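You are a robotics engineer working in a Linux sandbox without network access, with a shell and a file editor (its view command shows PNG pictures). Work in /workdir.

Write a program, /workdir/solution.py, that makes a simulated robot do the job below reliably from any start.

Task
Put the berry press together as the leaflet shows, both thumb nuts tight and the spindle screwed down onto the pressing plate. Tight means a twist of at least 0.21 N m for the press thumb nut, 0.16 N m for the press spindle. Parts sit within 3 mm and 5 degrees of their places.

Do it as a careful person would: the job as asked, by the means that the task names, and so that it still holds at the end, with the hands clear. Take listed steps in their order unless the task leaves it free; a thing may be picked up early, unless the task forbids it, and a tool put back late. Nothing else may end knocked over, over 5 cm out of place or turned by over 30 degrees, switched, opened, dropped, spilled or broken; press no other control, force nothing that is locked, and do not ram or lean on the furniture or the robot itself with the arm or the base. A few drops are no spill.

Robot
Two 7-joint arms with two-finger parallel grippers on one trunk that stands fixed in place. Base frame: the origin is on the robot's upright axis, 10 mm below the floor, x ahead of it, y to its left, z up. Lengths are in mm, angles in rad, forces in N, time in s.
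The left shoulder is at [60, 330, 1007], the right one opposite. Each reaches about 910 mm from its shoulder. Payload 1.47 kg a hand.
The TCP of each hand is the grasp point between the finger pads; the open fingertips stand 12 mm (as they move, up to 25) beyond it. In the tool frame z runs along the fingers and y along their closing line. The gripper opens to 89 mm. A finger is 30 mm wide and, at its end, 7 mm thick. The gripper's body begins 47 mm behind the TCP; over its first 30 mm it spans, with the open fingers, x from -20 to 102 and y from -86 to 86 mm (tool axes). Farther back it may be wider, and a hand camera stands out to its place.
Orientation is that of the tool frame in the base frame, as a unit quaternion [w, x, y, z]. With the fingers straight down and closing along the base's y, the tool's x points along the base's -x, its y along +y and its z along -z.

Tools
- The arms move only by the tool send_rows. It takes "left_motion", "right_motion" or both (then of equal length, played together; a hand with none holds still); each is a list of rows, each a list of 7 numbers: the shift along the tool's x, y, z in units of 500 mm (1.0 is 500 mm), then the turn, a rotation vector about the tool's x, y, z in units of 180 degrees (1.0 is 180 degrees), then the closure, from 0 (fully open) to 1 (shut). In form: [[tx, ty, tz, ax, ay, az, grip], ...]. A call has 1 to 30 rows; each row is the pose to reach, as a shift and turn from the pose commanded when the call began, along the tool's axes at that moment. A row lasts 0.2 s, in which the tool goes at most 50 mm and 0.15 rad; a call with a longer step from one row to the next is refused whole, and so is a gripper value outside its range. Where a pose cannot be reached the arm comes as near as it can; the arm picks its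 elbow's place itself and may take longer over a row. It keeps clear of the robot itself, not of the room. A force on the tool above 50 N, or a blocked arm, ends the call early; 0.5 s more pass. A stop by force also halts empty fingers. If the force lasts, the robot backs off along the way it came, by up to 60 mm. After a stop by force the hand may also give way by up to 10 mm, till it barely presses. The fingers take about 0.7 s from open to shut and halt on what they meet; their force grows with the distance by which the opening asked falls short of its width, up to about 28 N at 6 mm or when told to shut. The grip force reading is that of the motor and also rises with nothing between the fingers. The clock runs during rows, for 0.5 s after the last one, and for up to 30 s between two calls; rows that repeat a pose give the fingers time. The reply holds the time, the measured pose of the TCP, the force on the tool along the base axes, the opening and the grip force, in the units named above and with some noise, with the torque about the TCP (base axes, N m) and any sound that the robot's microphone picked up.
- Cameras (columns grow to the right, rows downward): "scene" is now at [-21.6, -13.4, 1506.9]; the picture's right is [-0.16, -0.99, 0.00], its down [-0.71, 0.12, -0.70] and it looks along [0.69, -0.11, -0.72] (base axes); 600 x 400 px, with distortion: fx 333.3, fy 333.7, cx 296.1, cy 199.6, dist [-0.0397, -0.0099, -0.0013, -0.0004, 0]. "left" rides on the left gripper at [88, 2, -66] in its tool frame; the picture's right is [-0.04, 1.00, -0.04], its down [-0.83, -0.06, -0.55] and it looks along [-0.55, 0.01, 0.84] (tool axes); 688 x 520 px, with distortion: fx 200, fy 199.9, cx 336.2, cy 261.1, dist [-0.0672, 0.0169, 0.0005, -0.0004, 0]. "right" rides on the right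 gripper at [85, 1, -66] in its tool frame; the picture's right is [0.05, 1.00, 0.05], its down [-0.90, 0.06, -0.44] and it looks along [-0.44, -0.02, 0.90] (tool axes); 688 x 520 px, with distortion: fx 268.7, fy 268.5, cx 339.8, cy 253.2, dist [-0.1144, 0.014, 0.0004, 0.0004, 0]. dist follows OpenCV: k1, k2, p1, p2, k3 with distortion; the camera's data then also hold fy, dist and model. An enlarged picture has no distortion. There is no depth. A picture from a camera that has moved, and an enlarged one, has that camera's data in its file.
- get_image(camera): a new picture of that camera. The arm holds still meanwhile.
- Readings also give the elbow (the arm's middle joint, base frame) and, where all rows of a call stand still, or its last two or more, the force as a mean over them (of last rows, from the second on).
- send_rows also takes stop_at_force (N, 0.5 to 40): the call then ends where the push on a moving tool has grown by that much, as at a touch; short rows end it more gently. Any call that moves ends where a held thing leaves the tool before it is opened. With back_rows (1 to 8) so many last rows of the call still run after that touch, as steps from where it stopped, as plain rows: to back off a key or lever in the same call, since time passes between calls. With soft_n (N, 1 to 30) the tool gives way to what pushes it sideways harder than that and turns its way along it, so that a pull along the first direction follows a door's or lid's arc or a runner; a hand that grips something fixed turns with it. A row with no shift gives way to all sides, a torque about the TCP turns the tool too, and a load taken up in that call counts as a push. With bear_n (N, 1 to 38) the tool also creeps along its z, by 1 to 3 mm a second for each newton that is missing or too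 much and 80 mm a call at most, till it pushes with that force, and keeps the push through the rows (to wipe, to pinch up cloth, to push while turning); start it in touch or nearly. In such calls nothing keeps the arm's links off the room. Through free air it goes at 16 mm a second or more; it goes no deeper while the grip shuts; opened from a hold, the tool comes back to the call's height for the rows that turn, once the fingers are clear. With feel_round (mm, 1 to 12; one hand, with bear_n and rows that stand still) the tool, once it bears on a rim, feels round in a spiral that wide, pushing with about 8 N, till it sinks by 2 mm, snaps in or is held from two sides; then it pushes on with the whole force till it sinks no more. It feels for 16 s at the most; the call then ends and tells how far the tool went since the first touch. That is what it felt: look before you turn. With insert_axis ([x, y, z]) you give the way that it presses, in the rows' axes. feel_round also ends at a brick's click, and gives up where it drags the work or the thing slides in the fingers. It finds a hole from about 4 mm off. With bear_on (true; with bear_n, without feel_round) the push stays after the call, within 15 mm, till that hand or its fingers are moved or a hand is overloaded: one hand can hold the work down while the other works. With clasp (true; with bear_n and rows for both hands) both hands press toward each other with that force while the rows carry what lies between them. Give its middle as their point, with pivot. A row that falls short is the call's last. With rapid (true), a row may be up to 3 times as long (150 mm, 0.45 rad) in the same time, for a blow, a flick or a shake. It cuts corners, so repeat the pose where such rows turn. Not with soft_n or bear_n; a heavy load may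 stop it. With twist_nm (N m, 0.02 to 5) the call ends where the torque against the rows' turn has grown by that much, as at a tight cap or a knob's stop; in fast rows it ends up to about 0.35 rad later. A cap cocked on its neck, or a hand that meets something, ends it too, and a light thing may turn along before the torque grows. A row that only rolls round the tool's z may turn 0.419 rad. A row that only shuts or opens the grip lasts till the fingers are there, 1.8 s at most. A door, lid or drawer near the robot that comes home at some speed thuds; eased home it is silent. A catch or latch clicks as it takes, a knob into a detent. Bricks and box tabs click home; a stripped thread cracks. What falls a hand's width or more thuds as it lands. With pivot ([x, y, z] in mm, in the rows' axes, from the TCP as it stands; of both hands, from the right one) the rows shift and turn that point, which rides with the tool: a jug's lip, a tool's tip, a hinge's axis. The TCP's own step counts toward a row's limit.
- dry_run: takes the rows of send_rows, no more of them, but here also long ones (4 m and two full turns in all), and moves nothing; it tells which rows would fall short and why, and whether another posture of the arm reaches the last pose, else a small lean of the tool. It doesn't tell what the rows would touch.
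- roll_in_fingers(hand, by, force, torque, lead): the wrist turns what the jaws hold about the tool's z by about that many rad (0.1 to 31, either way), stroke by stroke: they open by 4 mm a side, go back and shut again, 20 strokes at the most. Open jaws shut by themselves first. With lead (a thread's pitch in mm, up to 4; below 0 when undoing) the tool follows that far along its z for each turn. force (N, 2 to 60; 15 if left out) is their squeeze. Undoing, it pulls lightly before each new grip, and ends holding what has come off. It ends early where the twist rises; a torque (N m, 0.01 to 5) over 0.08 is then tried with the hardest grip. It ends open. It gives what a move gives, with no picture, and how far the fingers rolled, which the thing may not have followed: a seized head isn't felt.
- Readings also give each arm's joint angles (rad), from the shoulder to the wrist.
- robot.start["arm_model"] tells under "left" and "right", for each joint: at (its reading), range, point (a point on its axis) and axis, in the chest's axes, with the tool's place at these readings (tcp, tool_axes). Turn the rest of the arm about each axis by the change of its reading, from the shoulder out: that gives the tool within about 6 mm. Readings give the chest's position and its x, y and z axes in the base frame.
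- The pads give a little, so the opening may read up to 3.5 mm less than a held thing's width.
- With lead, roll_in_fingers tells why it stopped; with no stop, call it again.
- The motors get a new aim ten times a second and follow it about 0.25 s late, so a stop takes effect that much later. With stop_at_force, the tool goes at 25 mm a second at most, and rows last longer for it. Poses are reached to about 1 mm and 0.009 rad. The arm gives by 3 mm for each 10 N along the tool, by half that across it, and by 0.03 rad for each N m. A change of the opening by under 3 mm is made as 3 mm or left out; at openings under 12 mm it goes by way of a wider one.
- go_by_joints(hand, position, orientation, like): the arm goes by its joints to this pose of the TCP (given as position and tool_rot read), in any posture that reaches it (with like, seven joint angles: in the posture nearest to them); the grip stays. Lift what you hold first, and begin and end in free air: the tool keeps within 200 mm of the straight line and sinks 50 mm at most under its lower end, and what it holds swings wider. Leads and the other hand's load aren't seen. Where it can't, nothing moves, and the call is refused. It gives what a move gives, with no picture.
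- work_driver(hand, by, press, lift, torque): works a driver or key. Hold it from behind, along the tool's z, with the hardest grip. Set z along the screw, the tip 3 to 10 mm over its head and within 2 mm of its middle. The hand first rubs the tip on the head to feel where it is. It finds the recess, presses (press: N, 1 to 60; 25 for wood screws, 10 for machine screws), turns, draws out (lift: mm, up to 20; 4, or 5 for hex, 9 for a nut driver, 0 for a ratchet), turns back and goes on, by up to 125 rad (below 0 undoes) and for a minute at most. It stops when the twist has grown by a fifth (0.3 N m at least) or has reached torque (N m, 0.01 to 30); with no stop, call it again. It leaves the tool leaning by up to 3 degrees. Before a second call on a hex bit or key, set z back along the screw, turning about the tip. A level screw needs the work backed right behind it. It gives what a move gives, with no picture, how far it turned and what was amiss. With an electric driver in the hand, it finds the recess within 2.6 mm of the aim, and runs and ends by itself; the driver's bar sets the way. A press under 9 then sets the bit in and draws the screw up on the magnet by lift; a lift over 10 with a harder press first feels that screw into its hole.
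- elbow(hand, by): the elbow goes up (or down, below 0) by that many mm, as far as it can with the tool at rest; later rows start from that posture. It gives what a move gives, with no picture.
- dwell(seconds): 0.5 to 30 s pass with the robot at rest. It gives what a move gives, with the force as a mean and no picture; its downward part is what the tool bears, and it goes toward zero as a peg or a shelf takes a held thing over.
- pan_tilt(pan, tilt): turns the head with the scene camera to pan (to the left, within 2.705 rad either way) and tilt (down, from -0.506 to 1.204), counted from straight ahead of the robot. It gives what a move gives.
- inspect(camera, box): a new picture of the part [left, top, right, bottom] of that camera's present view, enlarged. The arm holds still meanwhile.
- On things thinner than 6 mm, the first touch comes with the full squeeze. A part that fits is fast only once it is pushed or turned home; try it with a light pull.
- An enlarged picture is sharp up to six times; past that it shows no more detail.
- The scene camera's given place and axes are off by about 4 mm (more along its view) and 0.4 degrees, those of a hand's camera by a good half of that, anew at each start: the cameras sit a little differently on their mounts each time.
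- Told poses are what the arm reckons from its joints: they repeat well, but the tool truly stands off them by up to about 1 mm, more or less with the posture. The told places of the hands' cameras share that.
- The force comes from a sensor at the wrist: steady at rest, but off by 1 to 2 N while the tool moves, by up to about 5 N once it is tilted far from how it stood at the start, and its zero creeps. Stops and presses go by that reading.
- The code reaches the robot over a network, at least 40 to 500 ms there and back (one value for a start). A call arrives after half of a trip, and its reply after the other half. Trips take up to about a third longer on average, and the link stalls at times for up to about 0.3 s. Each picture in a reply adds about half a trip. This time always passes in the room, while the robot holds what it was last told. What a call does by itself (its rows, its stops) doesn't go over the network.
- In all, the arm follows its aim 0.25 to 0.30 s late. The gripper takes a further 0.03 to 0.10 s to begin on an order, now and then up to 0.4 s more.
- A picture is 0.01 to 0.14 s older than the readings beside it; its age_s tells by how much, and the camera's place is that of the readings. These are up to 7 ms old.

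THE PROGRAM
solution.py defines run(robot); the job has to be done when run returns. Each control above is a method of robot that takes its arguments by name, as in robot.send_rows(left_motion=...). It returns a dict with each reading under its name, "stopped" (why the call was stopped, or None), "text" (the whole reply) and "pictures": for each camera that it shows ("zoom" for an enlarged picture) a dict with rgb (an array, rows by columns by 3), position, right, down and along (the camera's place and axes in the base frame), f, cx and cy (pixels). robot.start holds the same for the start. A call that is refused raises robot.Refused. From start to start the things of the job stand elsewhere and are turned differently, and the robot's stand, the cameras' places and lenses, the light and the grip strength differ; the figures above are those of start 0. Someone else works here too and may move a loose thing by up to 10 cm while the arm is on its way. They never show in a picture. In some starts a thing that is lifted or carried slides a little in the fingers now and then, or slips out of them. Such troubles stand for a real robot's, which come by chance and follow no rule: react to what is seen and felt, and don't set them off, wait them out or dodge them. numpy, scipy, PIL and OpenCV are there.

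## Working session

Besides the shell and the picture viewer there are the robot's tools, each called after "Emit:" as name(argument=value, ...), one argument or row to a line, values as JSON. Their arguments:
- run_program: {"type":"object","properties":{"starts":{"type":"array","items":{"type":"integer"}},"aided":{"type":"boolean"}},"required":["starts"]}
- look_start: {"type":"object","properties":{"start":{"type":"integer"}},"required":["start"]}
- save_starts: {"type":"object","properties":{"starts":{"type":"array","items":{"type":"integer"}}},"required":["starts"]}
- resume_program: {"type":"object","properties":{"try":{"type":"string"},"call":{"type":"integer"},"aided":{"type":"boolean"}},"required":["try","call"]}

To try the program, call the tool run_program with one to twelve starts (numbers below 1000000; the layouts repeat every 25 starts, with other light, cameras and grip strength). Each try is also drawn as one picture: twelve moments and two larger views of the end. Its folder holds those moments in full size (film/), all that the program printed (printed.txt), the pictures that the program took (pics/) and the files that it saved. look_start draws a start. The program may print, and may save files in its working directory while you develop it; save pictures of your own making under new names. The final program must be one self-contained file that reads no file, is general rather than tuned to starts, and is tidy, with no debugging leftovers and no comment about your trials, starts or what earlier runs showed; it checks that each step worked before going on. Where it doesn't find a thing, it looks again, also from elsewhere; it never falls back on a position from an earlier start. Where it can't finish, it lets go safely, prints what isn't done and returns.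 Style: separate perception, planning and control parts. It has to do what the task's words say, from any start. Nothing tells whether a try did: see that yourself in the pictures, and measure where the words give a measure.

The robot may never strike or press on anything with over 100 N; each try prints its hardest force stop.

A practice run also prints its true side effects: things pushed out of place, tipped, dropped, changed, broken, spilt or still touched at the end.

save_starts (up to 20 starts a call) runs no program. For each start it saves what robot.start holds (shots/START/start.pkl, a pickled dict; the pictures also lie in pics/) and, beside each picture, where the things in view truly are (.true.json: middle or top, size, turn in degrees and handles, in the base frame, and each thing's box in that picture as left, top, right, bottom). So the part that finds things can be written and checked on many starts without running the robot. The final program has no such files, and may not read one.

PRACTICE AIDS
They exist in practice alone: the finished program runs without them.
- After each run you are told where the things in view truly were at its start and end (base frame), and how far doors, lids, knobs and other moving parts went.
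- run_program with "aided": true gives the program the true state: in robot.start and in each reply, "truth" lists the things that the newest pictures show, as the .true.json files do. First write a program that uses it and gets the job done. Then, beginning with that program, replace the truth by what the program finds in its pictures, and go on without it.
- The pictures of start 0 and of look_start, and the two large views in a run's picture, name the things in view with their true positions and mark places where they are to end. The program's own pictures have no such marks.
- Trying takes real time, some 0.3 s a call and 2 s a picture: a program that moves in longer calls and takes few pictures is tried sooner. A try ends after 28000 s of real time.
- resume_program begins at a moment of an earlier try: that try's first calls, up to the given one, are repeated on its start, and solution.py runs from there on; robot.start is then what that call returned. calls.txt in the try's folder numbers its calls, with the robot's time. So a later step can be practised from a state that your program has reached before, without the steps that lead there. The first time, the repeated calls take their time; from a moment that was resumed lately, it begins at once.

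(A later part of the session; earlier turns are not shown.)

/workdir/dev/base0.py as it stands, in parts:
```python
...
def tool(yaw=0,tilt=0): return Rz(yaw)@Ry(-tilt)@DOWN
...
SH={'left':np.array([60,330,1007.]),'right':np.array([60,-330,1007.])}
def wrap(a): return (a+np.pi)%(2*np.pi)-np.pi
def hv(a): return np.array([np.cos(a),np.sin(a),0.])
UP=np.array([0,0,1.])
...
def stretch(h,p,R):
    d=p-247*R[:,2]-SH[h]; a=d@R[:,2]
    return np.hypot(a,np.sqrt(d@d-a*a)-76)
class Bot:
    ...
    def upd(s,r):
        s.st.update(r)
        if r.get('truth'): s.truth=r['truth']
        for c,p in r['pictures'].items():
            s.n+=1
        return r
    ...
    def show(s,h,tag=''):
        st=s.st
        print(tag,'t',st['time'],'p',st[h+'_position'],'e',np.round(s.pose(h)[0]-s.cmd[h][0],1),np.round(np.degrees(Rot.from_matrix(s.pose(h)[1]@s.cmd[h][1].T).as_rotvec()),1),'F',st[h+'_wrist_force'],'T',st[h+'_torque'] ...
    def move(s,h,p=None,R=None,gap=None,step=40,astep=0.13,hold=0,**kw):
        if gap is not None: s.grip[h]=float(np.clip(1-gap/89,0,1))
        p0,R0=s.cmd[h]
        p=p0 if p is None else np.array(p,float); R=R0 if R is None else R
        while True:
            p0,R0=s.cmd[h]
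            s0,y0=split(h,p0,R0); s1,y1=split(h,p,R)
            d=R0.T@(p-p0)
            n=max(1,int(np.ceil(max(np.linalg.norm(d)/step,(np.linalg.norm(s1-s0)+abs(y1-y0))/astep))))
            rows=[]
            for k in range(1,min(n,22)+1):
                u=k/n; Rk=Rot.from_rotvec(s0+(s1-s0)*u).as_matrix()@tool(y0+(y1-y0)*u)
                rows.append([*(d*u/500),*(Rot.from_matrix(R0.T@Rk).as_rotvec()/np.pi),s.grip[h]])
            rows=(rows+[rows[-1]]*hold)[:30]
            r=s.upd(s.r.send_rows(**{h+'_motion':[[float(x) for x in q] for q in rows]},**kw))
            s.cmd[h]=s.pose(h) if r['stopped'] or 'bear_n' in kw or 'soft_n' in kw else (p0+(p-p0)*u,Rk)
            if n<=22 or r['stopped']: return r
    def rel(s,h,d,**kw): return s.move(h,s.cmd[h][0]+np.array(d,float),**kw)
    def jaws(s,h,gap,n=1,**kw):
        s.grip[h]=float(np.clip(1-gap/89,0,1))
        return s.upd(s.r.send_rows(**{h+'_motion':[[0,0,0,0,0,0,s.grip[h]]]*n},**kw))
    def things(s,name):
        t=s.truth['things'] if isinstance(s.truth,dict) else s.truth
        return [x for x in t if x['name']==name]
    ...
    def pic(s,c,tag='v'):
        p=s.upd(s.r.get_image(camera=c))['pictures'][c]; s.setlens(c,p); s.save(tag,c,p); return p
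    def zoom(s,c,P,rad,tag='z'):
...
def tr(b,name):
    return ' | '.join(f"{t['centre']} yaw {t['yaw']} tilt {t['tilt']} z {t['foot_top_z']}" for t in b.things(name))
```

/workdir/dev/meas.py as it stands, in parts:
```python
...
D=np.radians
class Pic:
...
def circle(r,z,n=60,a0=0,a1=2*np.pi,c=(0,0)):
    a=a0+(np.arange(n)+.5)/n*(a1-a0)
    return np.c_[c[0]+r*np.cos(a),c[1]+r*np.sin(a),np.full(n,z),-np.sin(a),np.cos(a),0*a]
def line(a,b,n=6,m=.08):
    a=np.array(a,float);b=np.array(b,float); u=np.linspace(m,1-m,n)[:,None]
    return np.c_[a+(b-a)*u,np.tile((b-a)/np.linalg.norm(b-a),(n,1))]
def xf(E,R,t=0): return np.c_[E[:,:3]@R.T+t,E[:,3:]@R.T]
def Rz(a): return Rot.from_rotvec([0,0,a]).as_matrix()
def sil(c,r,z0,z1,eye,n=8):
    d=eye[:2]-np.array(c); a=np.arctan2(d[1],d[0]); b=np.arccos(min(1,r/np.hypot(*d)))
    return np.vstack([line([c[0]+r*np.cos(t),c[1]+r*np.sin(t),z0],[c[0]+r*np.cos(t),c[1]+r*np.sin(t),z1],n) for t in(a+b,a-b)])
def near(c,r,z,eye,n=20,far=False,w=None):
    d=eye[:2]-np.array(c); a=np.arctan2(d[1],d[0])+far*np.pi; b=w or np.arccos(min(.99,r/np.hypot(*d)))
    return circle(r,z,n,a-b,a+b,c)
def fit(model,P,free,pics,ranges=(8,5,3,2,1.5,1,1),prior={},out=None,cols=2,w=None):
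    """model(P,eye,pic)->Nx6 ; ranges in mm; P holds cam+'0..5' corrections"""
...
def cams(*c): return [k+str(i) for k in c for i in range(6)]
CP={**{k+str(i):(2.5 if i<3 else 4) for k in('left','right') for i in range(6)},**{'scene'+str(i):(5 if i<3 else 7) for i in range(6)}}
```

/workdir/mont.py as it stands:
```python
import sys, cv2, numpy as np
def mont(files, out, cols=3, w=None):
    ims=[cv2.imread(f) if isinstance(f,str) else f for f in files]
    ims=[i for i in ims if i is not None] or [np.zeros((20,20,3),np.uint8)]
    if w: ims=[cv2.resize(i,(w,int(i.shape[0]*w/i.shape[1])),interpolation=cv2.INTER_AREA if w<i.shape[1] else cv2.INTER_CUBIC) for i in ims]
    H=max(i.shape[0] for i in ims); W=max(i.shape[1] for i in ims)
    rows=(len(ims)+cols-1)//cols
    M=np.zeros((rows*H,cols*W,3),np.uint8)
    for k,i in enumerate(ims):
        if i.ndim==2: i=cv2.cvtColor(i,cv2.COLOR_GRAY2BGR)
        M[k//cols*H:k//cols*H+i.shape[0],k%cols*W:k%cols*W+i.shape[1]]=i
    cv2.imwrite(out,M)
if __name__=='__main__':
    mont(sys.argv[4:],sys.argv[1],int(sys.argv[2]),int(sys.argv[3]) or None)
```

View /workdir/v/a.png

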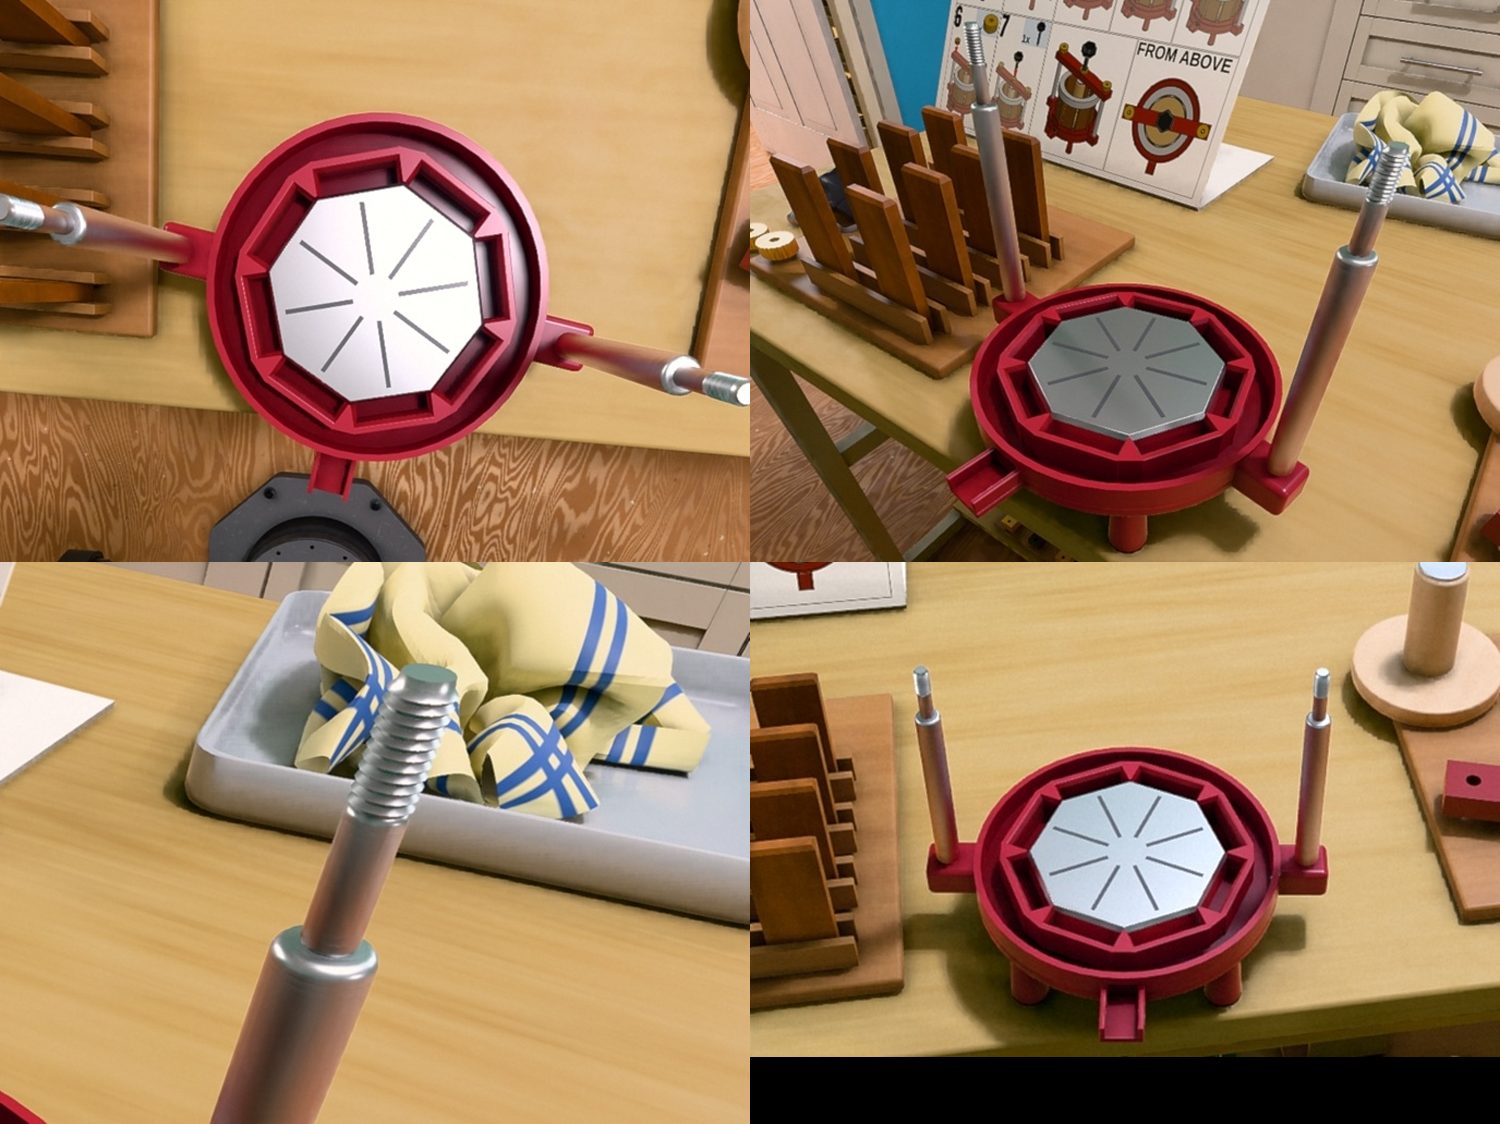

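```bash
cd /workdir; cat > dev/m1.py <<'E'
from meas import *
import sys
def pan(P,eye,p):
    R=Rz(D(P['yaw'])); t=np.array([P['x'],P['y'],P['z']]); e=R.T@(eye-t)
    E=[circle(P['ro'],P['zr']),circle(P['ri'],P['zr'])]
    for k in range(8):
        Q=Rz(D(22.5+45*k)); a=P['ap']; h=a*np.tan(D(22.5))
        E.append(xf(line([a,-h,P['zo']],[a,h,P['zo']]),Q))
        for s in(-1,1): E.append(xf(line([12,s*P['lw'],P['zl']],[44,s*P['lw'],P['zl']]),Q))
        if 'aw' in P:
            for a,z in (('aw','zw'),('ai','zi')): E.append(xf(line([P[a],-18,P[z]],[P[a],18,P[z]]),Q))
    for s in(-1,1):
        E.append(sil((0,s*P['py']),P['pr'],75,165,e))
        if 'sr' in P:
            E+= [sil((0,s*P['py']),P['sr'],172,184,e,4),circle(P['tr'],P['zt'],10,c=(0,s*P['py'])),near((0,s*P['py']),P['sr'],P['zs'],e,6)]
    return xf(np.vstack(E),R,t)
if __name__=='__main__':
  for half in (0,.5):
    pics=[Pic(f,half) for f in sorted(glob.glob('../runs/010_start0/*.pkl')) if any(t in f for t in('_pan','side','post'))]
    P=dict(x=594,y=-87.3,z=750,yaw=-10,ro=90,ri=84.4,zr=60,ap=52,zo=62.6,zl=62.6,lw=1,py=104,pr=7)
    P=fit(pan,P,['x','y','z','yaw']+cams('left','right','scene'),pics,prior=CP,ranges=(8,6,5,3,2))
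    P.update(aw=69,zw=61,ai=65.5,zi=58,sr=4,tr=2.7,zt=201,zs=169)
    P=fit(pan,P,[k for k in P if k!='z'],pics,ranges=(2,1.5,1.5,1,1,.8),prior=CP)
    full=[Pic(f,half) for f in sorted(glob.glob('../runs/010_start0/*full*.pkl'))]
    fit(pan,dict(P),['left3','left4'],full,ranges=(3,2,2))
    fit(pan,dict(P),['left3','left4'],pics[-1:],ranges=(2,1,1))
  for p in pics: fit(pan,dict(P),['x','y','z','yaw'],[p],ranges=(1.5,1,1))
  pickle.dump(P,open('P0.pkl','wb'))
E
cd dev; time python3 m1.py
```

```text
inl 0.598 med 0.499 x=594.36 y=-87.63 z=748.43 yaw=-10.20 left0=-0.21(0.4) left1=1.98(0.3) left2=-2.79 left3=-6.20(1.1) left4=3.14(1.2) left5=-1.09(1.2) right0=-0.22 right1=-1.12 right2=1.65 right3=-5.60(0.6) right4=-1.16(0.7) right5=0.45(1.0) scene0=-2.66(2.0) scene1=-0.51(1.9) scene2=7.72(0.8) scene3=3.37(2.0) scene4=5.36(2.1) scene5=3.00(1.6)
inl 0.776 med 0.253 x=594.29 y=-87.56 yaw=-10.20 ro=89.06 ri=84.86 zr=59.56 ap=52.26 zo=62.83 zl=62.74 lw=1.14 py=104.15 pr=6.88 left0=1.51 left1=1.32 left2=-2.08(0.4) left3=-7.15(0.3) left4=-2.99(0.4) left5=-4.44(0.5) right0=-0.72 right1=-0.70 right2=0.66(0.4) right3=-5.00 right4=0.24(0.3) right5=0.28(0.4) scene0=-3.34(1.1) scene1=-1.96(0.8) scene2=3.94(1.4) scene3=1.96(0.9) scene4=6.12(1.2) scene5=3.06(0.8) aw=69.90 zw=58.86 ai=64.71 zi=59.80 sr=3.66 tr=2.74 zt=201.17 zs=168.80
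inl 0.652 med 0.47 left3=-8.47 left4=-2.35(0.3)
inl 0.836 med 0.276 left3=-7.81 left4=-3.68
inl 0.59 med 0.499 x=594.36 y=-87.62 z=748.41 yaw=-10.23 left0=-0.44(0.4) left1=1.65(0.3) left2=-2.63 left3=-6.29(1.1) left4=2.73(1.3) left5=-0.33(1.2) right0=-0.25 right1=-1.14 right2=1.74 right3=-4.70(0.6) right4=-2.09(0.7) right5=0.88(1.0) scene0=-3.06(2.0) scene1=-0.20(1.9) scene2=7.33(0.8) scene3=4.06(2.0) scene4=5.41(2.2) scene5=3.37(1.6)
inl 0.769 med 0.255 x=594.29 y=-87.56 yaw=-10.27 ro=89.05 ri=84.87 zr=59.55 ap=52.25 zo=62.83 zl=62.75 lw=1.14 py=104.11 pr=6.86 left0=1.13 left1=1.02 left2=-1.95(0.4) left3=-7.09(0.3) left4=-3.00(0.4) left5=-3.15(0.5) right0=-0.86 right1=-0.82 right2=0.71(0.4) right3=-4.46 right4=-0.36(0.3) right5=1.20(0.3) scene0=-4.30(1.0) scene1=-2.03(0.8) scene2=4.04(1.4) scene3=2.21(0.8) scene4=6.79(1.1) scene5=3.89(0.8) aw=69.90 zw=58.83 ai=64.71 zi=59.79 sr=3.61 tr=3.18 zt=202.03 zs=168.62
inl 0.663 med 0.499 left3=-6.92 left4=-3.88(0.3)
inl 0.819 med 0.285 left3=-7.90 left4=-3.78
inl 0.836 med 0.242 x=594.37 y=-87.59 z=748.47 yaw=-10.22
inl 0.813 med 0.246 x=594.11 y=-87.59 z=748.03 yaw=-10.22
inl 0.893 med 0.241 x=594.15 y=-87.42 z=748.55 yaw=-10.21
inl 0.845 med 0.236 x=594.50 y=-87.58 z=748.40 yaw=-10.27
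inl 0.9 med 0.242 x=594.27 y=-87.54 z=748.31 yaw=-10.26
inl 0.85 med 0.232 x=594.28 y=-87.62 z=748.50 yaw=-10.29
inl 0.586 med 0.354 x=594.80(0.4) y=-87.70 z=748.46 yaw=-10.71
inl 0.922 med 0.218 x=594.28 y=-87.56 z=748.40 yaw=-10.25
inl 0.43 med 0.867 x=594.05 y=-87.40 z=747.60 yaw=-10.32
inl 0.552 med 0.538 x=594.09 y=-87.43 z=748.68 yaw=-10.10
inl 0.866 med 0.234 x=594.21 y=-87.46 z=748.62 yaw=-10.28
inl 0.864 med 0.244 x=594.61 y=-88.05 z=747.97 yaw=-10.49
real	0m11.772s
user	0m14.162s
sys	0m0.120s
```

```bash
cd /workdir
python3 - <<'E'
s=open('dev/base0.py').read()
s=s.replace("""            if n<=22 or""","""            if np.linalg.norm(s.cmd[h][0]-s.pose(h)[0])>3 and np.linalg.norm(s.st[h+'_wrist_force'])<4: print('resync'); s.cmd[h]=s.pose(h)
            if n<=22 or""").replace("r['stopped'] and st","XX").replace("st['stopped'][:110]","st['stopped'][30:70]")
open('dev/base0.py','w').write(s)
E
cat > dev/t4.py <<'E'
from scipy.optimize import linear_sum_assignment
def run(robot):
    b=Bot(robot)
    c=np.array([594.3,-87.6,748.4]); fw=D(-10.25)
    st=[np.array([x,y,861.]) for x,y in [(590,188),(588,104),(634,187),(632,103),(679,186),(677,102),(724,185),(722,101)]]
    yaws={22.5:-67.5,67.5:-22.5,112.5:-157.5,157.5:-112.5,-157.5:112.5,-112.5:157.5,-67.5:22.5,-22.5:67.5}
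    def pose(top,yaw,tilt):
        R=tool(yaw,tilt); return top-UP*12-R[:,2]*12,R
    C=np.full((8,8),1e4); O={}
    for i,(a,y) in enumerate(yaws.items()):
        top=c+hv(fw+D(a))*59.2+UP*(51+99)
        for j,p in enumerate(st):
            for h in SH:
                if abs(wrap(fw+D(y)-np.arctan2(*(top-SH[h])[1::-1])))>D(150): continue
                for py in ([89,-91] if p[1]>150 else [89]):
                    for t in range(-25,26,5):
                        m=max(stretch(h,*pose(top+UP*25,fw+D(y),D(t))),stretch(h,*pose(p+UP*45,D(py),D(t))))
                        cost=abs(t)+max(0,m-615)**2/10
                        if m<638 and cost<C[i,j]: C[i,j]=cost;O[i,j]=(h,a,y,py,t,top,p,m)
    for i,j in sorted(zip(*linear_sum_assignment(C)),key=lambda ij:(O[ij][0]=='left',ij[1])):
        h,a,y,py,t,top,p,m=O[i,j]; print(h,a,py,t,p,round(m))
        o='left' if h=='right' else 'right'
        park=np.array([400,520 if o=='left' else -520,1050.])
        if np.linalg.norm(b.cmd[o][0]-park)>30: b.move(o,park,tool(0,0))
        def high(p,R):
            p=p.copy(); p[2]=1080
            while stretch(h,p,R)>630: p-=hv(np.arctan2(*(p-SH[h])[1::-1]))*5
            return p,R
        g=pose(p,D(py),D(t))
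        b.move(h,*high(*g),gap=26); b.move(h,g[0]+UP*45,g[1]); b.pic(h,'pre')
        b.move(h,*g,stop_at_force=6); b.jaws(h,0); b.show(h,'grip')
        b.rel(h,UP*45,step=15); b.move(h,*high(*g))
        q=pose(top,fw+D(y),D(t))
        b.move(h,*high(*q)); b.move(h,q[0]+UP*22,q[1],hold=1); b.show(h,'hover')
        b.pic(h,'hover'); b.zoom('scene',top-UP*30,80,'hover')
        b.move(h,q[0]-UP*4,q[1],stop_at_force=7); b.show(h,'in'); print('  dz',b.pose(h)[0][2]-q[0][2])
        b.jaws(h,22); b.rel(h,UP*35,step=15); b.pic(h,'after')
        for s in b.things('basket stave'):
            e=Rz(fw+D(a)).T@(np.array(s['centre'])-c)
            if np.linalg.norm(e[:2]-[59,0])<20: print('  res',e.round(1),s['yaw']-np.degrees(fw)-a,s['tilt'],s['foot_top_z'])
        b.move(h,*high(*q))
    print(tr(b,'basket stave'))
E
cat dev/base0.py dev/t4.py > solution.py; tail -2 runs/010_start0/calls.txt
```

```text
50 115.5 s get_image
51 118.9 s send_rows
```

Emit:
resume_program(
  try="010_start0",
  call=51,
  aided=true,
)

```text
start 0: the program ran to its end; ended at 347 s after 135 calls; force stops 0; side effects: none; picture: runs/011_start0/film.png
truly, at the start (base frame, mm): press pan middle [842.0, -128.0, 850.0], turned -103.0 degrees; basket stave middle [590.0, 188.0, 811.0], turned 89.0 degrees; basket stave middle [588.0, 104.0, 811.0], turned 89.0 degrees; basket stave middle [634.0, 187.0, 811.0], turned 89.0 degrees; basket stave middle [632.0, 103.0, 811.0], turned 89.0 degrees; basket stave middle [679.0, 186.0, 811.0], turned -91.0 degrees; basket stave middle [677.0, 102.0, 811.0], turned -91.0 degrees; basket stave middle [724.0, 185.0, 811.0], turned -91.0 degrees; basket stave middle [722.0, 101.0, 811.0], turned -91.0 degrees; basket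 hoop middle [715.0, -503.0, 772.0], turned -91.0 degrees; pressing plate middle [759.0, -320.0, 813.0], turned 143.0 degrees; press beam middle [599.0, -409.0, 785.0], turned -109.0 degrees; press thumb nut middle [591.0, 275.0, 770.0], turned -139.0 degrees; press thumb nut middle [597.0, 335.0, 758.0], turned -88.0 degrees; press spindle middle [656.0, 309.0, 772.0], turned 106.0 degrees
truly, at the end (base frame, mm): press pan middle [581.0, -85.0, 850.0], turned -100.0 degrees; basket stave middle [590.0, 246.0, 794.0], turned 92.0 degrees; basket stave middle [588.0, 104.0, 811.0], turned 89.0 degrees; basket stave middle [653.0, -75.0, 842.0], turned -78.0 degrees; basket stave middle [632.0, 103.0, 811.0], turned 89.0 degrees; basket stave middle [537.0, -100.0, 842.0], turned -78.0 degrees; basket stave middle [547.0, -57.0, 842.0], turned 57.0 degrees; basket stave middle [607.0, -146.0, 842.0], turned 12.0 degrees; basket stave middle [566.0, -29.0, 847.0], turned 12.0 degrees; basket hoop middle [715.0, -503.0, 772.0], turned -91.0 degrees; pressing plate middle [759.0, -320.0, 813.0], turned 143.0 degrees; press beam middle [599.0, -409.0, 785.0], turned -109.0 degrees; press thumb nut middle [591.0, 275.0, 770.0], turned -139.0 degrees; press thumb nut middle [597.0, 335.0, 758.0], turned -88.0 degrees; press spindle middle [647.0, 308.0, 772.0], turned 157.0 degrees; stave board middle [689.0, 171.0, 773.0], turned -91.0 degrees
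 -0.2] [ 0.2 -0.1  0.1] F [0.3, 0.0, -0.5] T [-0.01, 0.04, 0.0] gap 10.1 gf 27.8 j7 2.375 stop None
in t 252.2 p [536.3, -100.3, 893.3] e [-0.1 -0.1 -1.1] [ 0.3 -0.2  0.1] F [0.0, -0.1, -0.6] T [0.0, 0.01, 0.01] gap 10.1 gf 27.8 j7 2.368 stop None
  dz -5.100000000000023
  res [58.6 -0.  93.6] 89.75 0 [792.0, 892.0]
left 157.5 89 0 [677. 102. 861.] 600
grip t 265.4 p [676.9, 101.6, 860.7] e [-0.1 -0.4 -0.3] [-0.2  0.  -0.3] F [0.2, -0.2, 0.0] T [0.04, 0.02, -0.01] gap 10.1 gf 27.5 j7 1.73 stop None
hover t 278.1 p [544.3, -55.6, 920.3] e [-0.2 -0.  -0.1] [-0.1 -0.1 -0. ] F [0.2, 0.0, -0.6] T [0.0, 0.03, 0.0] gap 10.1 gf 27.8 j7 -1.419 stop None
in t 280.8 p [543.8, -56.5, 893.5] e [-0.7 -0.9 -0.9] [ 0.1 -0.1 -0. ] F [0.2, -1.5, -0.5] T [-0.04, 0.0, -0.01] gap 10.1 gf 27.8 j7 -1.428 stop None
  dz -4.899999999999977
  res [59.1 -0.7 93.6] -90.25 0 [792.0, 892.0]
left -67.5 -91 20 [724. 185. 861.] 615
grip t 294.2 p [724.1, 188.5, 860.1] e [ 0.  -0.6 -0.2] [-0.1 -0.1 -0.1] F [0.1, -0.4, 0.2] T [0.04, 0.0, 0.0] gap 10.1 gf 28.1 j7 -1.642 stop None
hover t 304.4 p [602.6, -145.8, 918.0] e [-0.3  0.5 -1.7] [ 0.1 -0.1  0. ] F [-0.2, -0.3, -0.8] T [0.04, -0.05, 0.02] gap 10.1 gf 27.8 j7 1.066 stop None
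in t 306.8 p [604.0, -145.5, 909.9] e [0. 0. 0.] [0. 0. 0.] F [2.4, -0.3, -0.4] T [0.05, 0.1, 0.12] gap 10.1 gf 27.8 j7 1.072 stop the force on the tool changed by as much
  dz 12.223688550569136
  res [59.8  0.  93.6] 89.75 0 [792.0, 892.0]
left 112.5 89 -15 [722. 101. 861.] 621
grip t 323.6 p [722.7, 102.4, 862.9] e [ 0.6 -1.7  2.3] [-0.   0.1 -0.5] F [-0.6, -0.1, 1.7] T [0.01, 0.03, -0.01] gap 10.1 gf 27.9 j7 1.6 stop None
hover t 339.9 p [578.1, -31.1, 921.2] e [-0.6 -0.7  1.2] [-0.  -0.1 -0.3] F [0.1, -0.1, -0.5] T [0.0, 0.02, 0.01] gap 10.1 gf 28.5 j7 -2.059 stop None
in t 342.3 p [579.1, -31.0, 913.1] e [0. 0. 0.] [0. 0. 0.] F [0.0, 0.0, 0.1] T [0.06, -0.01, 0.02] gap 10.1 gf 27.8 j7 -2.053 stop the force on the tool changed by as much
  dz 15.108890084531254
  res [63.3 15.2 98.6] -90.25 27 [794.0, 901.0]
[590.0, 246.0, 794.0] yaw 92.0 tilt 73 z [761.0, 827.0] | [588.0, 104.0, 811.0] yaw 89.0 tilt 0 z [762.0, 861.0] | [653.0, -75.0, 842.0] yaw -78.0 tilt 0 z [792.0, 892.0] | [632.0, 103.0, 811.0] yaw 89.0 tilt 0 z [762.0, 861.0] | [537.0, -100.0, 842.0] yaw -78.0 tilt 0 z [792.0, 892.0] | [547.0, -57.0, 842.0] yaw 57.0 tilt 4 z [792.0, 892.0] | [607.0, -146.0, 842.0] yaw 12.0 tilt 0 z [792.0, 892.0] | [566.0, -29.0, 847.0] yaw 12.0 tilt 27 z [794.0, 901.0]
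```

```bash
cd /workdir; grep -v "^hover\|^in\|^grip" runs/011_start0/printed.txt | head -24; grep "^hover\|^grip" runs/011_start0/printed.txt | sed 's/ t .* e \[/ e [/' | cut -c1-120 | head -12
```

```text
right -112.5 89 5 [588. 104. 861.] 610
resync
resync
resync
resync
resync
resync
  dz -4.554336377100981
resync
right -22.5 89 15 [632. 103. 861.] 616
resync
resync
resync
resync
resync
resync
resync
resync
  dz 20.308890084531185
resync
resync
left 67.5 89 0 [590. 188. 861.] 621
  dz -4.399999999999977
left 22.5 89 15 [634. 187. 861.] 612
grip e [ 0.  -0.1  0.1] [0. 0. 0.] F [0.1, 0.1, 0.2] T [-0.01, 0.02, 0.0] gap 0.0 gf 22.8 j7 2.468 stop None
hover e [ 0.6 -0.5 -0.8] [-0.   0.  -0.1] F [-0.1, 0.0, -0.1] T [0.0, 0.0, 0.01] gap 0.0 gf 22.6 j7 0.815 stop None
grip e [0.2 0.3 0.7] [0. 0. 0.] F [0.3, -0.2, 0.2] T [0.03, 0.05, 0.01] gap 0.0 gf 22.8 j7 0.974 stop None
hover e [0. 0. 0.] [0. 0. 0.] F [0.3, -0.1, 0.2] T [0.01, 0.05, 0.02] gap 0.0 gf 22.6 j7 1.445 stop None
grip e [-0.9  0.1 -0.3] [ 0.2  0.3 -0.3] F [0.4, 0.1, -0.3] T [-0.01, 0.03, 0.0] gap 10.1 gf 28.2 j7 1.649 stop None
hover e [-0.4  0.3  0. ] [ 0.  0. -0.] F [0.1, 0.0, -0.3] T [0.0, 0.01, 0.0] gap 0.0 gf 23.2 j7 -0.04 stop None
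grip e [-0.   0.4  0. ] [ 0.2 -0.2 -0.3] F [0.4, 0.1, -0.2] T [-0.01, 0.06, 0.03] gap 10.1 gf 28.0 j7 1.817 stop None
hover e [ 0.   0.  -0.9] [-0.1  0.2  0.2] F [0.1, -0.1, -0.5] T [0.01, 0.01, 0.0] gap 10.1 gf 28.3 j7 -0.874 stop None
grip e [ 0.2 -0.3  0. ] [-0.1 -0.1  0.2] F [0.2, 0.0, 0.5] T [-0.01, 0.0, 0.0] gap 10.1 gf 27.6 j7 1.597 stop None
hover e [ 0.2 -0.2 -0.2] [ 0.2 -0.1  0.1] F [0.3, 0.0, -0.5] T [-0.01, 0.04, 0.0] gap 10.1 gf 27.8 j7 2.375 stop None
grip e [-0.1 -0.4 -0.3] [-0.2  0.  -0.3] F [0.2, -0.2, 0.0] T [0.04, 0.02, -0.01] gap 10.1 gf 27.5 j7 1.73 stop None
hover e [-0.2 -0.  -0.1] [-0.1 -0.1 -0. ] F [0.2, 0.0, -0.6] T [0.0, 0.03, 0.0] gap 10.1 gf 27.8 j7 -1.419 stop None
```

```bash
cd /workdir; grep -v resync runs/011_start0/printed.txt | head -22 | cut -c1-150; python3 mont.py v/a.png 3 560 runs/011_start0/0{01,09,17,18,20,21}*.jpg; ls runs/011_start0/*.jpg | xargs -n1 basename | tr '\n' ' '
```

```text
right -112.5 89 5 [588. 104. 861.] 610
grip t 130.5 p [515.7, -83.2, 1031.8] e [ 0.  -0.1  0.1] [0. 0. 0.] F [0.1, 0.1, 0.2] T [-0.01, 0.02, 0.0] gap 0.0 gf 22.8 j7 2.468 stop None
hover t 137.4 p [563.8, -138.5, 919.6] e [ 0.6 -0.5 -0.8] [-0.   0.  -0.1] F [-0.1, 0.0, -0.1] T [0.0, 0.0, 0.01] gap 0.0 gf 22.6 j7 0.815 stop None
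in t 140.6 p [563.6, -138.7, 893.8] e [ 0.4 -0.7 -0.6] [-0.2 -0.  -0.2] F [0.2, 0.0, 0.1] T [0.01, 0.03, 0.0] gap 0.0 gf 23.0 j7 0.787 stop None
  dz -4.554336377100981
right -22.5 89 15 [632. 103. 861.] 616
grip t 150.2 p [563.4, -114.7, 936.3] e [0.2 0.3 0.7] [0. 0. 0.] F [0.3, -0.2, 0.2] T [0.03, 0.05, 0.01] gap 0.0 gf 22.8 j7 0.974 stop None
hover t 155.9 p [587.5, -116.7, 949.6] e [0. 0. 0.] [0. 0. 0.] F [0.3, -0.1, 0.2] T [0.01, 0.05, 0.02] gap 0.0 gf 22.6 j7 1.445 stop None
in t 159.2 p [616.3, -120.7, 918.3] e [0. 0. 0.] [0. 0. 0.] F [0.0, 0.1, 0.2] T [-0.03, 0.01, 0.0] gap 0.0 gf 22.7 j7 1.859 stop None
  dz 20.308890084531185
left 67.5 89 0 [590. 188. 861.] 621
grip t 178.1 p [589.1, 188.1, 860.7] e [-0.9  0.1 -0.3] [ 0.2  0.3 -0.3] F [0.4, 0.1, -0.3] T [-0.01, 0.03, 0.0] gap 10.1 gf 28.2 j7 1.649 stop None
hover t 188.1 p [625.9, -37.5, 920.4] e [-0.4  0.3  0. ] [ 0.  0. -0.] F [0.1, 0.0, -0.3] T [0.0, 0.01, 0.0] gap 0.0 gf 23.2 j7 -0.04 stop None
in t 190.8 p [626.3, -37.4, 894.0] e [-0.   0.4 -0.4] [ 0.   0.1 -0.1] F [0.1, 0.0, -0.2] T [0.0, 0.01, 0.01] gap 0.0 gf 22.7 j7 -0.042 stop None
  dz -4.399999999999977
left 22.5 89 15 [634. 187. 861.] 612
grip t 207.0 p [633.9, 184.3, 860.6] e [-0.   0.4  0. ] [ 0.2 -0.2 -0.3] F [0.4, 0.1, -0.2] T [-0.01, 0.06, 0.03] gap 10.1 gf 28.0 j7 1.817 stop None
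hover t 219.5 p [651.5, -72.0, 919.1] e [ 0.   0.  -0.9] [-0.1  0.2  0.2] F [0.1, -0.1, -0.5] T [0.01, 0.01, 0.0] gap 10.1 gf 28.3 j7 -0.874 stop None
in t 222.2 p [651.5, -73.4, 894.2] e [ 0.  -1.4  0.2] [-0.6 -0.3 -0. ] F [1.5, -3.2, -0.8] T [-0.32, -0.1, -0.03] gap 10.1 gf 27.9 j7 -0.89 stop None
  dz -3.7911099154687236
  res [60.  -0.1 93.6] -90.25 0 [792.0, 892.0]
left -157.5 89 0 [679. 186. 861.] 589
001_pre_right.jpg 002_hover_right.jpg 003_v_scene.jpg 004_hover_scene.jpg 005_after_right.jpg 006_pre_right.jpg 007_hover_right.jpg 008_hover_scene.jpg 009_after_right.jpg 010_pre_left.jpg 011_hover_left.jpg 012_hover_scene.jpg 013_after_left.jpg 014_pre_left.jpg 015_hover_left.jpg 016_hover_scene.jpg 017_after_left.jpg 018_pre_left.jpg 019_hover_left.jpg 020_hover_scene.jpg 021_after_left.jpg 022_pre_left.jpg 023_hover_left.jpg 024_hover_scene.jpg 025_after_left.jpg 026_pre_left.jpg 027_hover_left.jpg 028_hover_scene.jpg 029_after_left.jpg 030_pre_left.jpg 031_hover_left.jpg 032_hover_scene.jpg 033_after_left.jpg 
```

View /workdir/runs/011_start0/film.png

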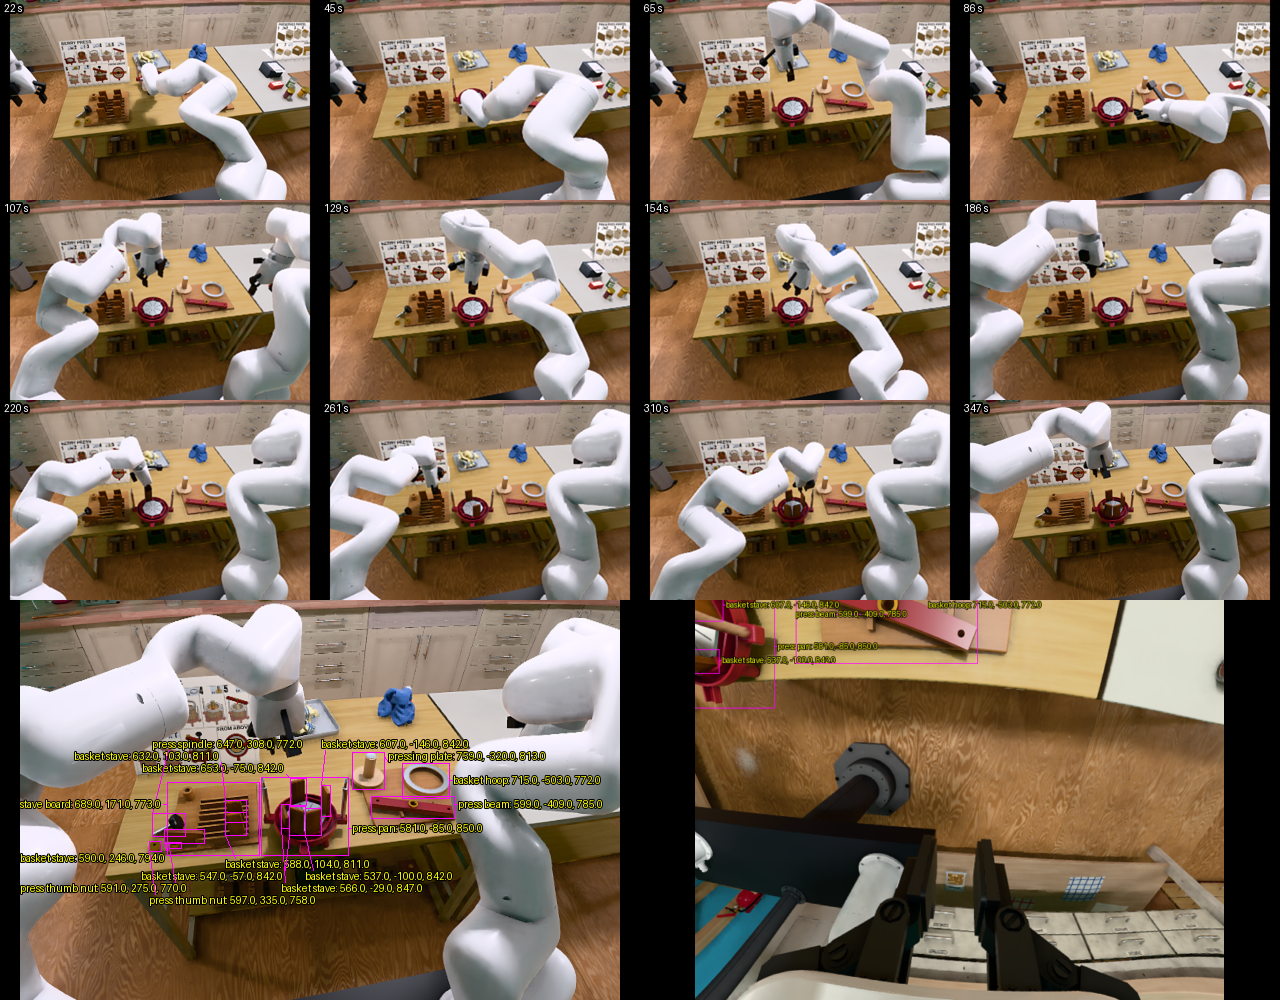

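View /workdir/v/a.png

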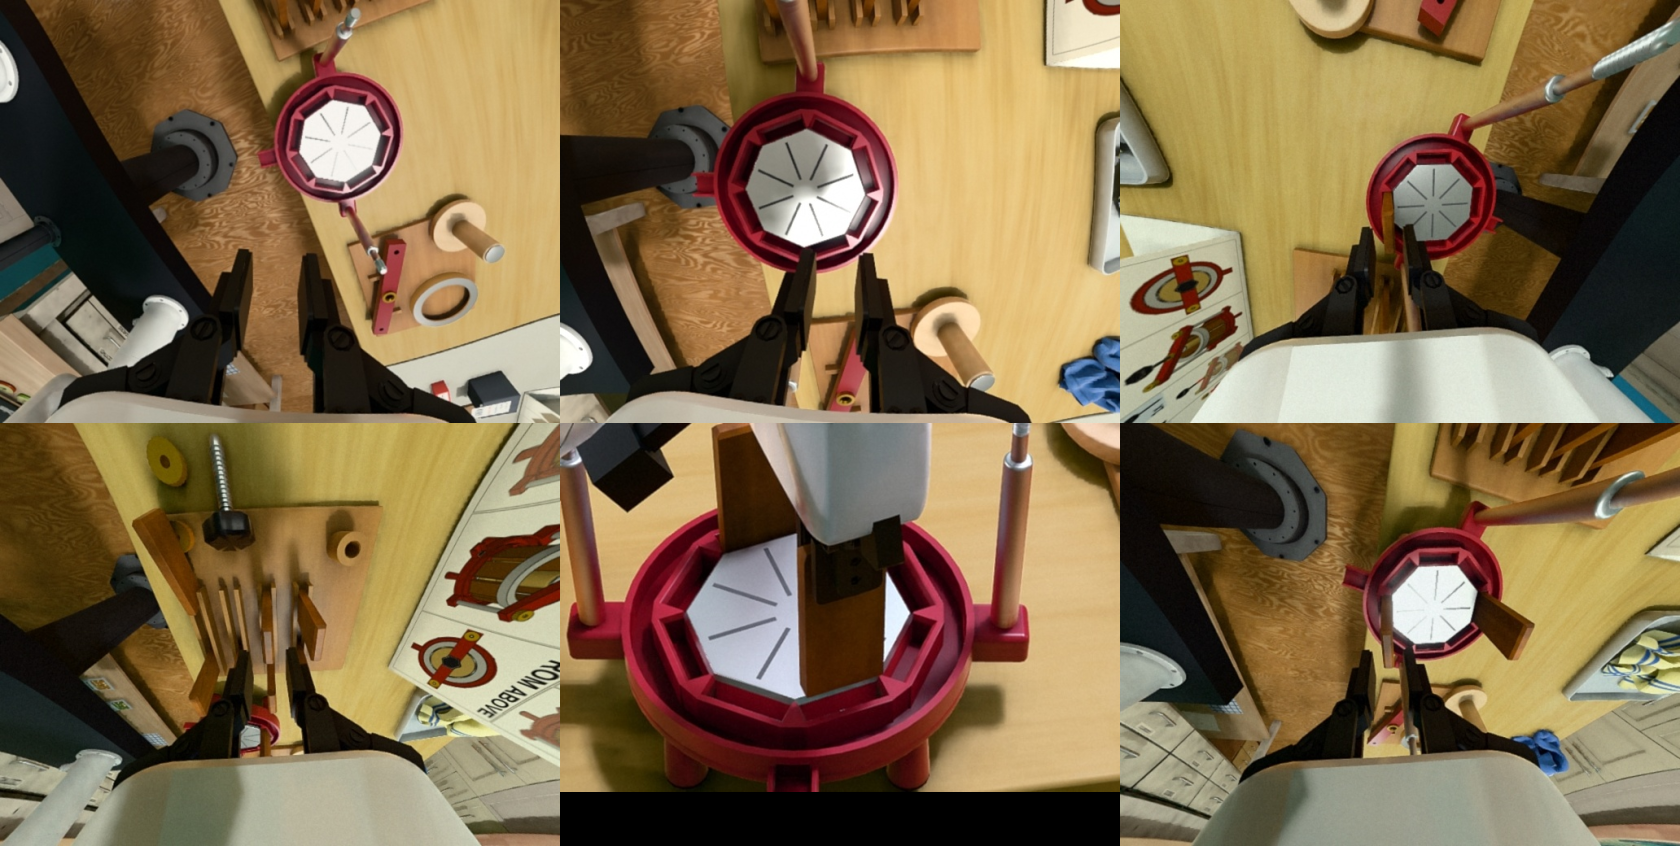

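```bash
cd /workdir; sed -n '84,100p' runs/011_start0/calls.txt | tr '\n' ';'; python3 mont.py v/a.png 3 560 runs/011_start0/0{10,28,32}*.jpg
```

```text
84 162.0 s get_image;85 163.4 s send_rows;86 166.9 s send_rows;87 171.0 s send_rows;88 173.0 s send_rows;89 173.3 s get_image;90 176.8 s send_rows;91 178.1 s send_rows;92 179.4 s send_rows;93 181.3 s send_rows;94 185.6 s send_rows;95 188.1 s send_rows;96 188.3 s get_image;97 188.8 s inspect;98 190.8 s send_rows;99 192.0 s send_rows;100 193.6 s send_rows;
```

View /workdir/v/a.png

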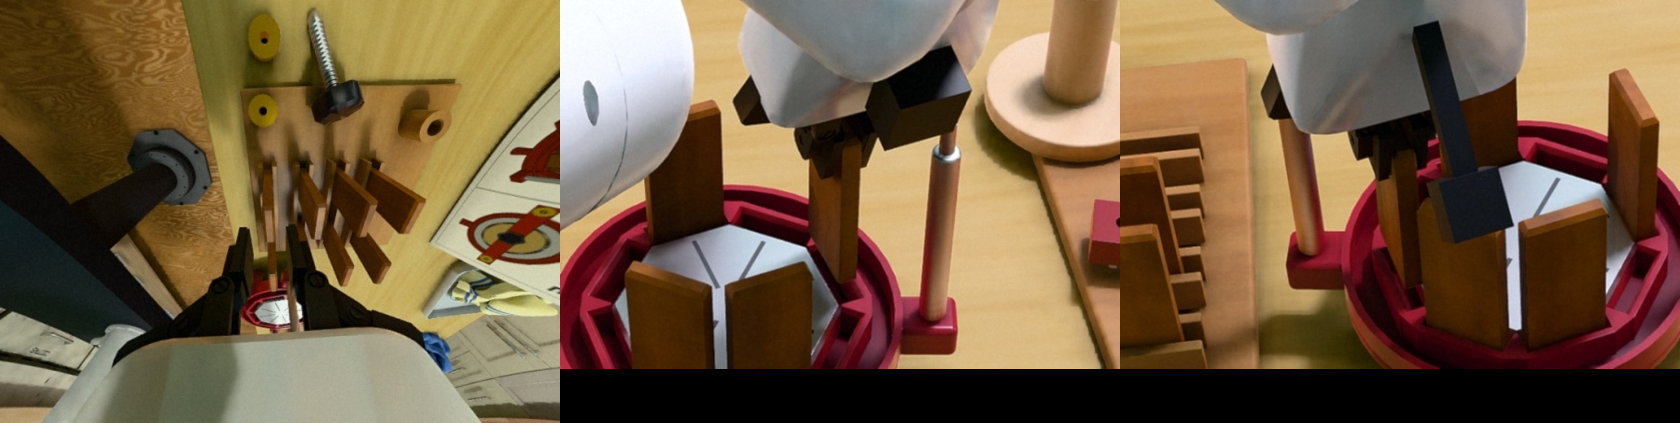

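```bash
cd /workdir
cat > dev/t5.py <<'E'
def run(robot):
    b=Bot(robot); h='left'
    r=b.rel(h,UP*45,step=15); b.show(h); print(r['stopped'])
    r=b.rel(h,UP*175); b.show(h); print(r['stopped'], [k for k in r if 'left_' not in k and 'right_' not in k], r['text'][-150:])
    b.move('right',[400,-420,1050],tool(0,0)); print(b.st['right_joint angles'])
    q=Rot.from_matrix(tool(0,0)).as_quat()
    try:
        r=b.upd(robot.go_by_joints(hand='right',position=[420,-330,1080],orientation=[q[3],*q[:3]],like=[0,-.4,0,1.9,0,1.4,0])); print(r['time'],r['stopped'],b.st['right_joint angles'],b.st['right_elbow'])
    except robot.Refused as e: print(e)
    b.cmd['right']=b.pose('right')
    b.move('right',[420,-200,1040],tool(D(90),D(80))); b.show('right'); print(b.st['right_joint angles'])
    for yaw,gap in((0,89),(-90,89),(-90,30),(-90,8)):
        b.move(h,[420,250,1040],tool(D(yaw)),gap=gap,hold=4); b.show(h)
        b.zoom('right',[420,250,1120],130,'grip')
E
cat dev/base0.py dev/t5.py > solution.py
```

```text
(no output)
```

Emit:
resume_program(
  try="011_start0",
  call=91,
  aided=true,
)

```text
start 0: the program ran to its end; ended at 206 s after 15 calls; force stops 0; side effects: none; picture: runs/012_start0/film.png
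truly, at the start (base frame, mm): press pan middle [842.0, -128.0, 850.0], turned -103.0 degrees; basket stave middle [590.0, 188.0, 811.0], turned 89.0 degrees; basket stave middle [588.0, 104.0, 811.0], turned 89.0 degrees; basket stave middle [634.0, 187.0, 811.0], turned 89.0 degrees; basket stave middle [632.0, 103.0, 811.0], turned 89.0 degrees; basket stave middle [679.0, 186.0, 811.0], turned -91.0 degrees; basket stave middle [677.0, 102.0, 811.0], turned -91.0 degrees; basket stave middle [724.0, 185.0, 811.0], turned -91.0 degrees; basket stave middle [722.0, 101.0, 811.0], turned -91.0 degrees; basket hoop middle [715.0, -503.0, 772.0], turned -91.0 degrees; pressing plate middle [759.0, -320.0, 813.0], turned 143.0 degrees; press beam middle [599.0, -409.0, 785.0], turned -109.0 degrees; press thumb nut middle [591.0, 275.0, 770.0], turned -139.0 degrees; press thumb nut middle [597.0, 335.0, 758.0], turned -88.0 degrees; press spindle middle [656.0, 309.0, 772.0], turned 106.0 degrees
truly, at the end (base frame, mm): press pan middle [581.0, -85.0, 850.0], turned -100.0 degrees; basket stave middle [590.0, 243.0, 793.0], turned 91.0 degrees; basket stave middle [588.0, 104.0, 811.0], turned 89.0 degrees; basket stave middle [634.0, 187.0, 811.0], turned 89.0 degrees; basket stave middle [632.0, 103.0, 811.0], turned 89.0 degrees; basket stave middle [679.0, 186.0, 811.0], turned -91.0 degrees; basket stave middle [677.0, 102.0, 811.0], turned -91.0 degrees; basket stave middle [724.0, 185.0, 811.0], turned -91.0 degrees; basket stave middle [722.0, 101.0, 811.0], turned -91.0 degrees; basket hoop middle [715.0, -503.0, 772.0], turned -91.0 degrees; pressing plate middle [759.0, -320.0, 813.0], turned 143.0 degrees; press beam middle [599.0, -409.0, 785.0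], turned -109.0 degrees; press thumb nut middle [591.0, 275.0, 770.0], turned -139.0 degrees; press thumb nut middle [597.0, 335.0, 758.0], turned -88.0 degrees; press spindle middle [646.0, 308.0, 772.0], turned 157.0 degrees; stave board middle [689.0, 171.0, 773.0], turned -91.0 degrees
 t 177.3 p [589.2, 188.3, 905.3] e [-0.5 -0.1  0.1] [0. 0. 0.] F [0.3, 0.0, -0.7] T [0.0, 0.04, 0.0] gap 10.1 gf 27.9 j7 1.679 stop None
None
 t 179.1 p [588.7, 187.7, 1080.0] e [-1.  -0.7 -0.2] [ 0.1  0.1 -0. ] F [0.4, 0.0, -0.6] T [-0.01, 0.05, 0.0] gap 10.1 gf 28.2 j7 1.724 stop None
None ['stopped', 'text', 'time', "left joints allow a turn about the tool's z of", 'chest position', 'chest axes', 'head pan, tilt', 'truth', 'pictures'] 887, -1.396]
chest position: [0.2, 0.1, 1007.1]
chest axes: [[1.0, 0.0, -0.0001], [0.0, 1.0, 0.0], [0.0001, 0.0, 1.0]]
head pan, tilt: [-0.164, 0.801]
[0.901, 0.663, -1.778, 1.765, -2.498, -1.539, 2.192]
185.2 None [0.005, -0.407, -0.003, 2.114, -0.003, 1.429, 0.0] [-7.1, -330.1, 1297.0]
 t 191.6 p [420.6, -200.5, 1040.2] e [ 0.6 -0.5  0.2] [ 0.1  0.4 -0.3] F [0.0, 0.4, -0.3] T [0.03, 0.0, 0.01] gap 22.1 gf 0.1 j7 -2.309 stop None
[0.382, -0.166, -0.681, 2.429, 1.175, 1.6, -2.309]
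 t 195.6 p [419.7, 249.2, 1039.8] e [-0.3 -0.8 -0.2] [0.3 0.2 0.1] F [0.2, -0.1, -0.4] T [0.01, 0.03, 0.01] gap 88.8 gf 0.2 j7 0.41 stop None
 t 200.7 p [419.7, 249.3, 1040.0] e [-0.3 -0.7  0. ] [ 0.3 -0.2 -0.1] F [0.2, -0.1, -0.5] T [0.01, 0.03, 0.0] gap 88.8 gf 0.1 j7 -1.012 stop None
 t 203.3 p [419.8, 249.3, 1040.0] e [-0.2 -0.7  0. ] [ 0.3 -0.2 -0.1] F [0.2, -0.1, -0.4] T [0.01, 0.03, 0.0] gap 30.0 gf 0.2 j7 -1.011 stop None
 t 205.8 p [419.8, 249.3, 1040.0] e [-0.2 -0.7  0. ] [ 0.3 -0.2 -0.1] F [0.2, -0.1, -0.3] T [0.01, 0.03, 0.0] gap 7.9 gf 0.1 j7 -1.011 stop None
```

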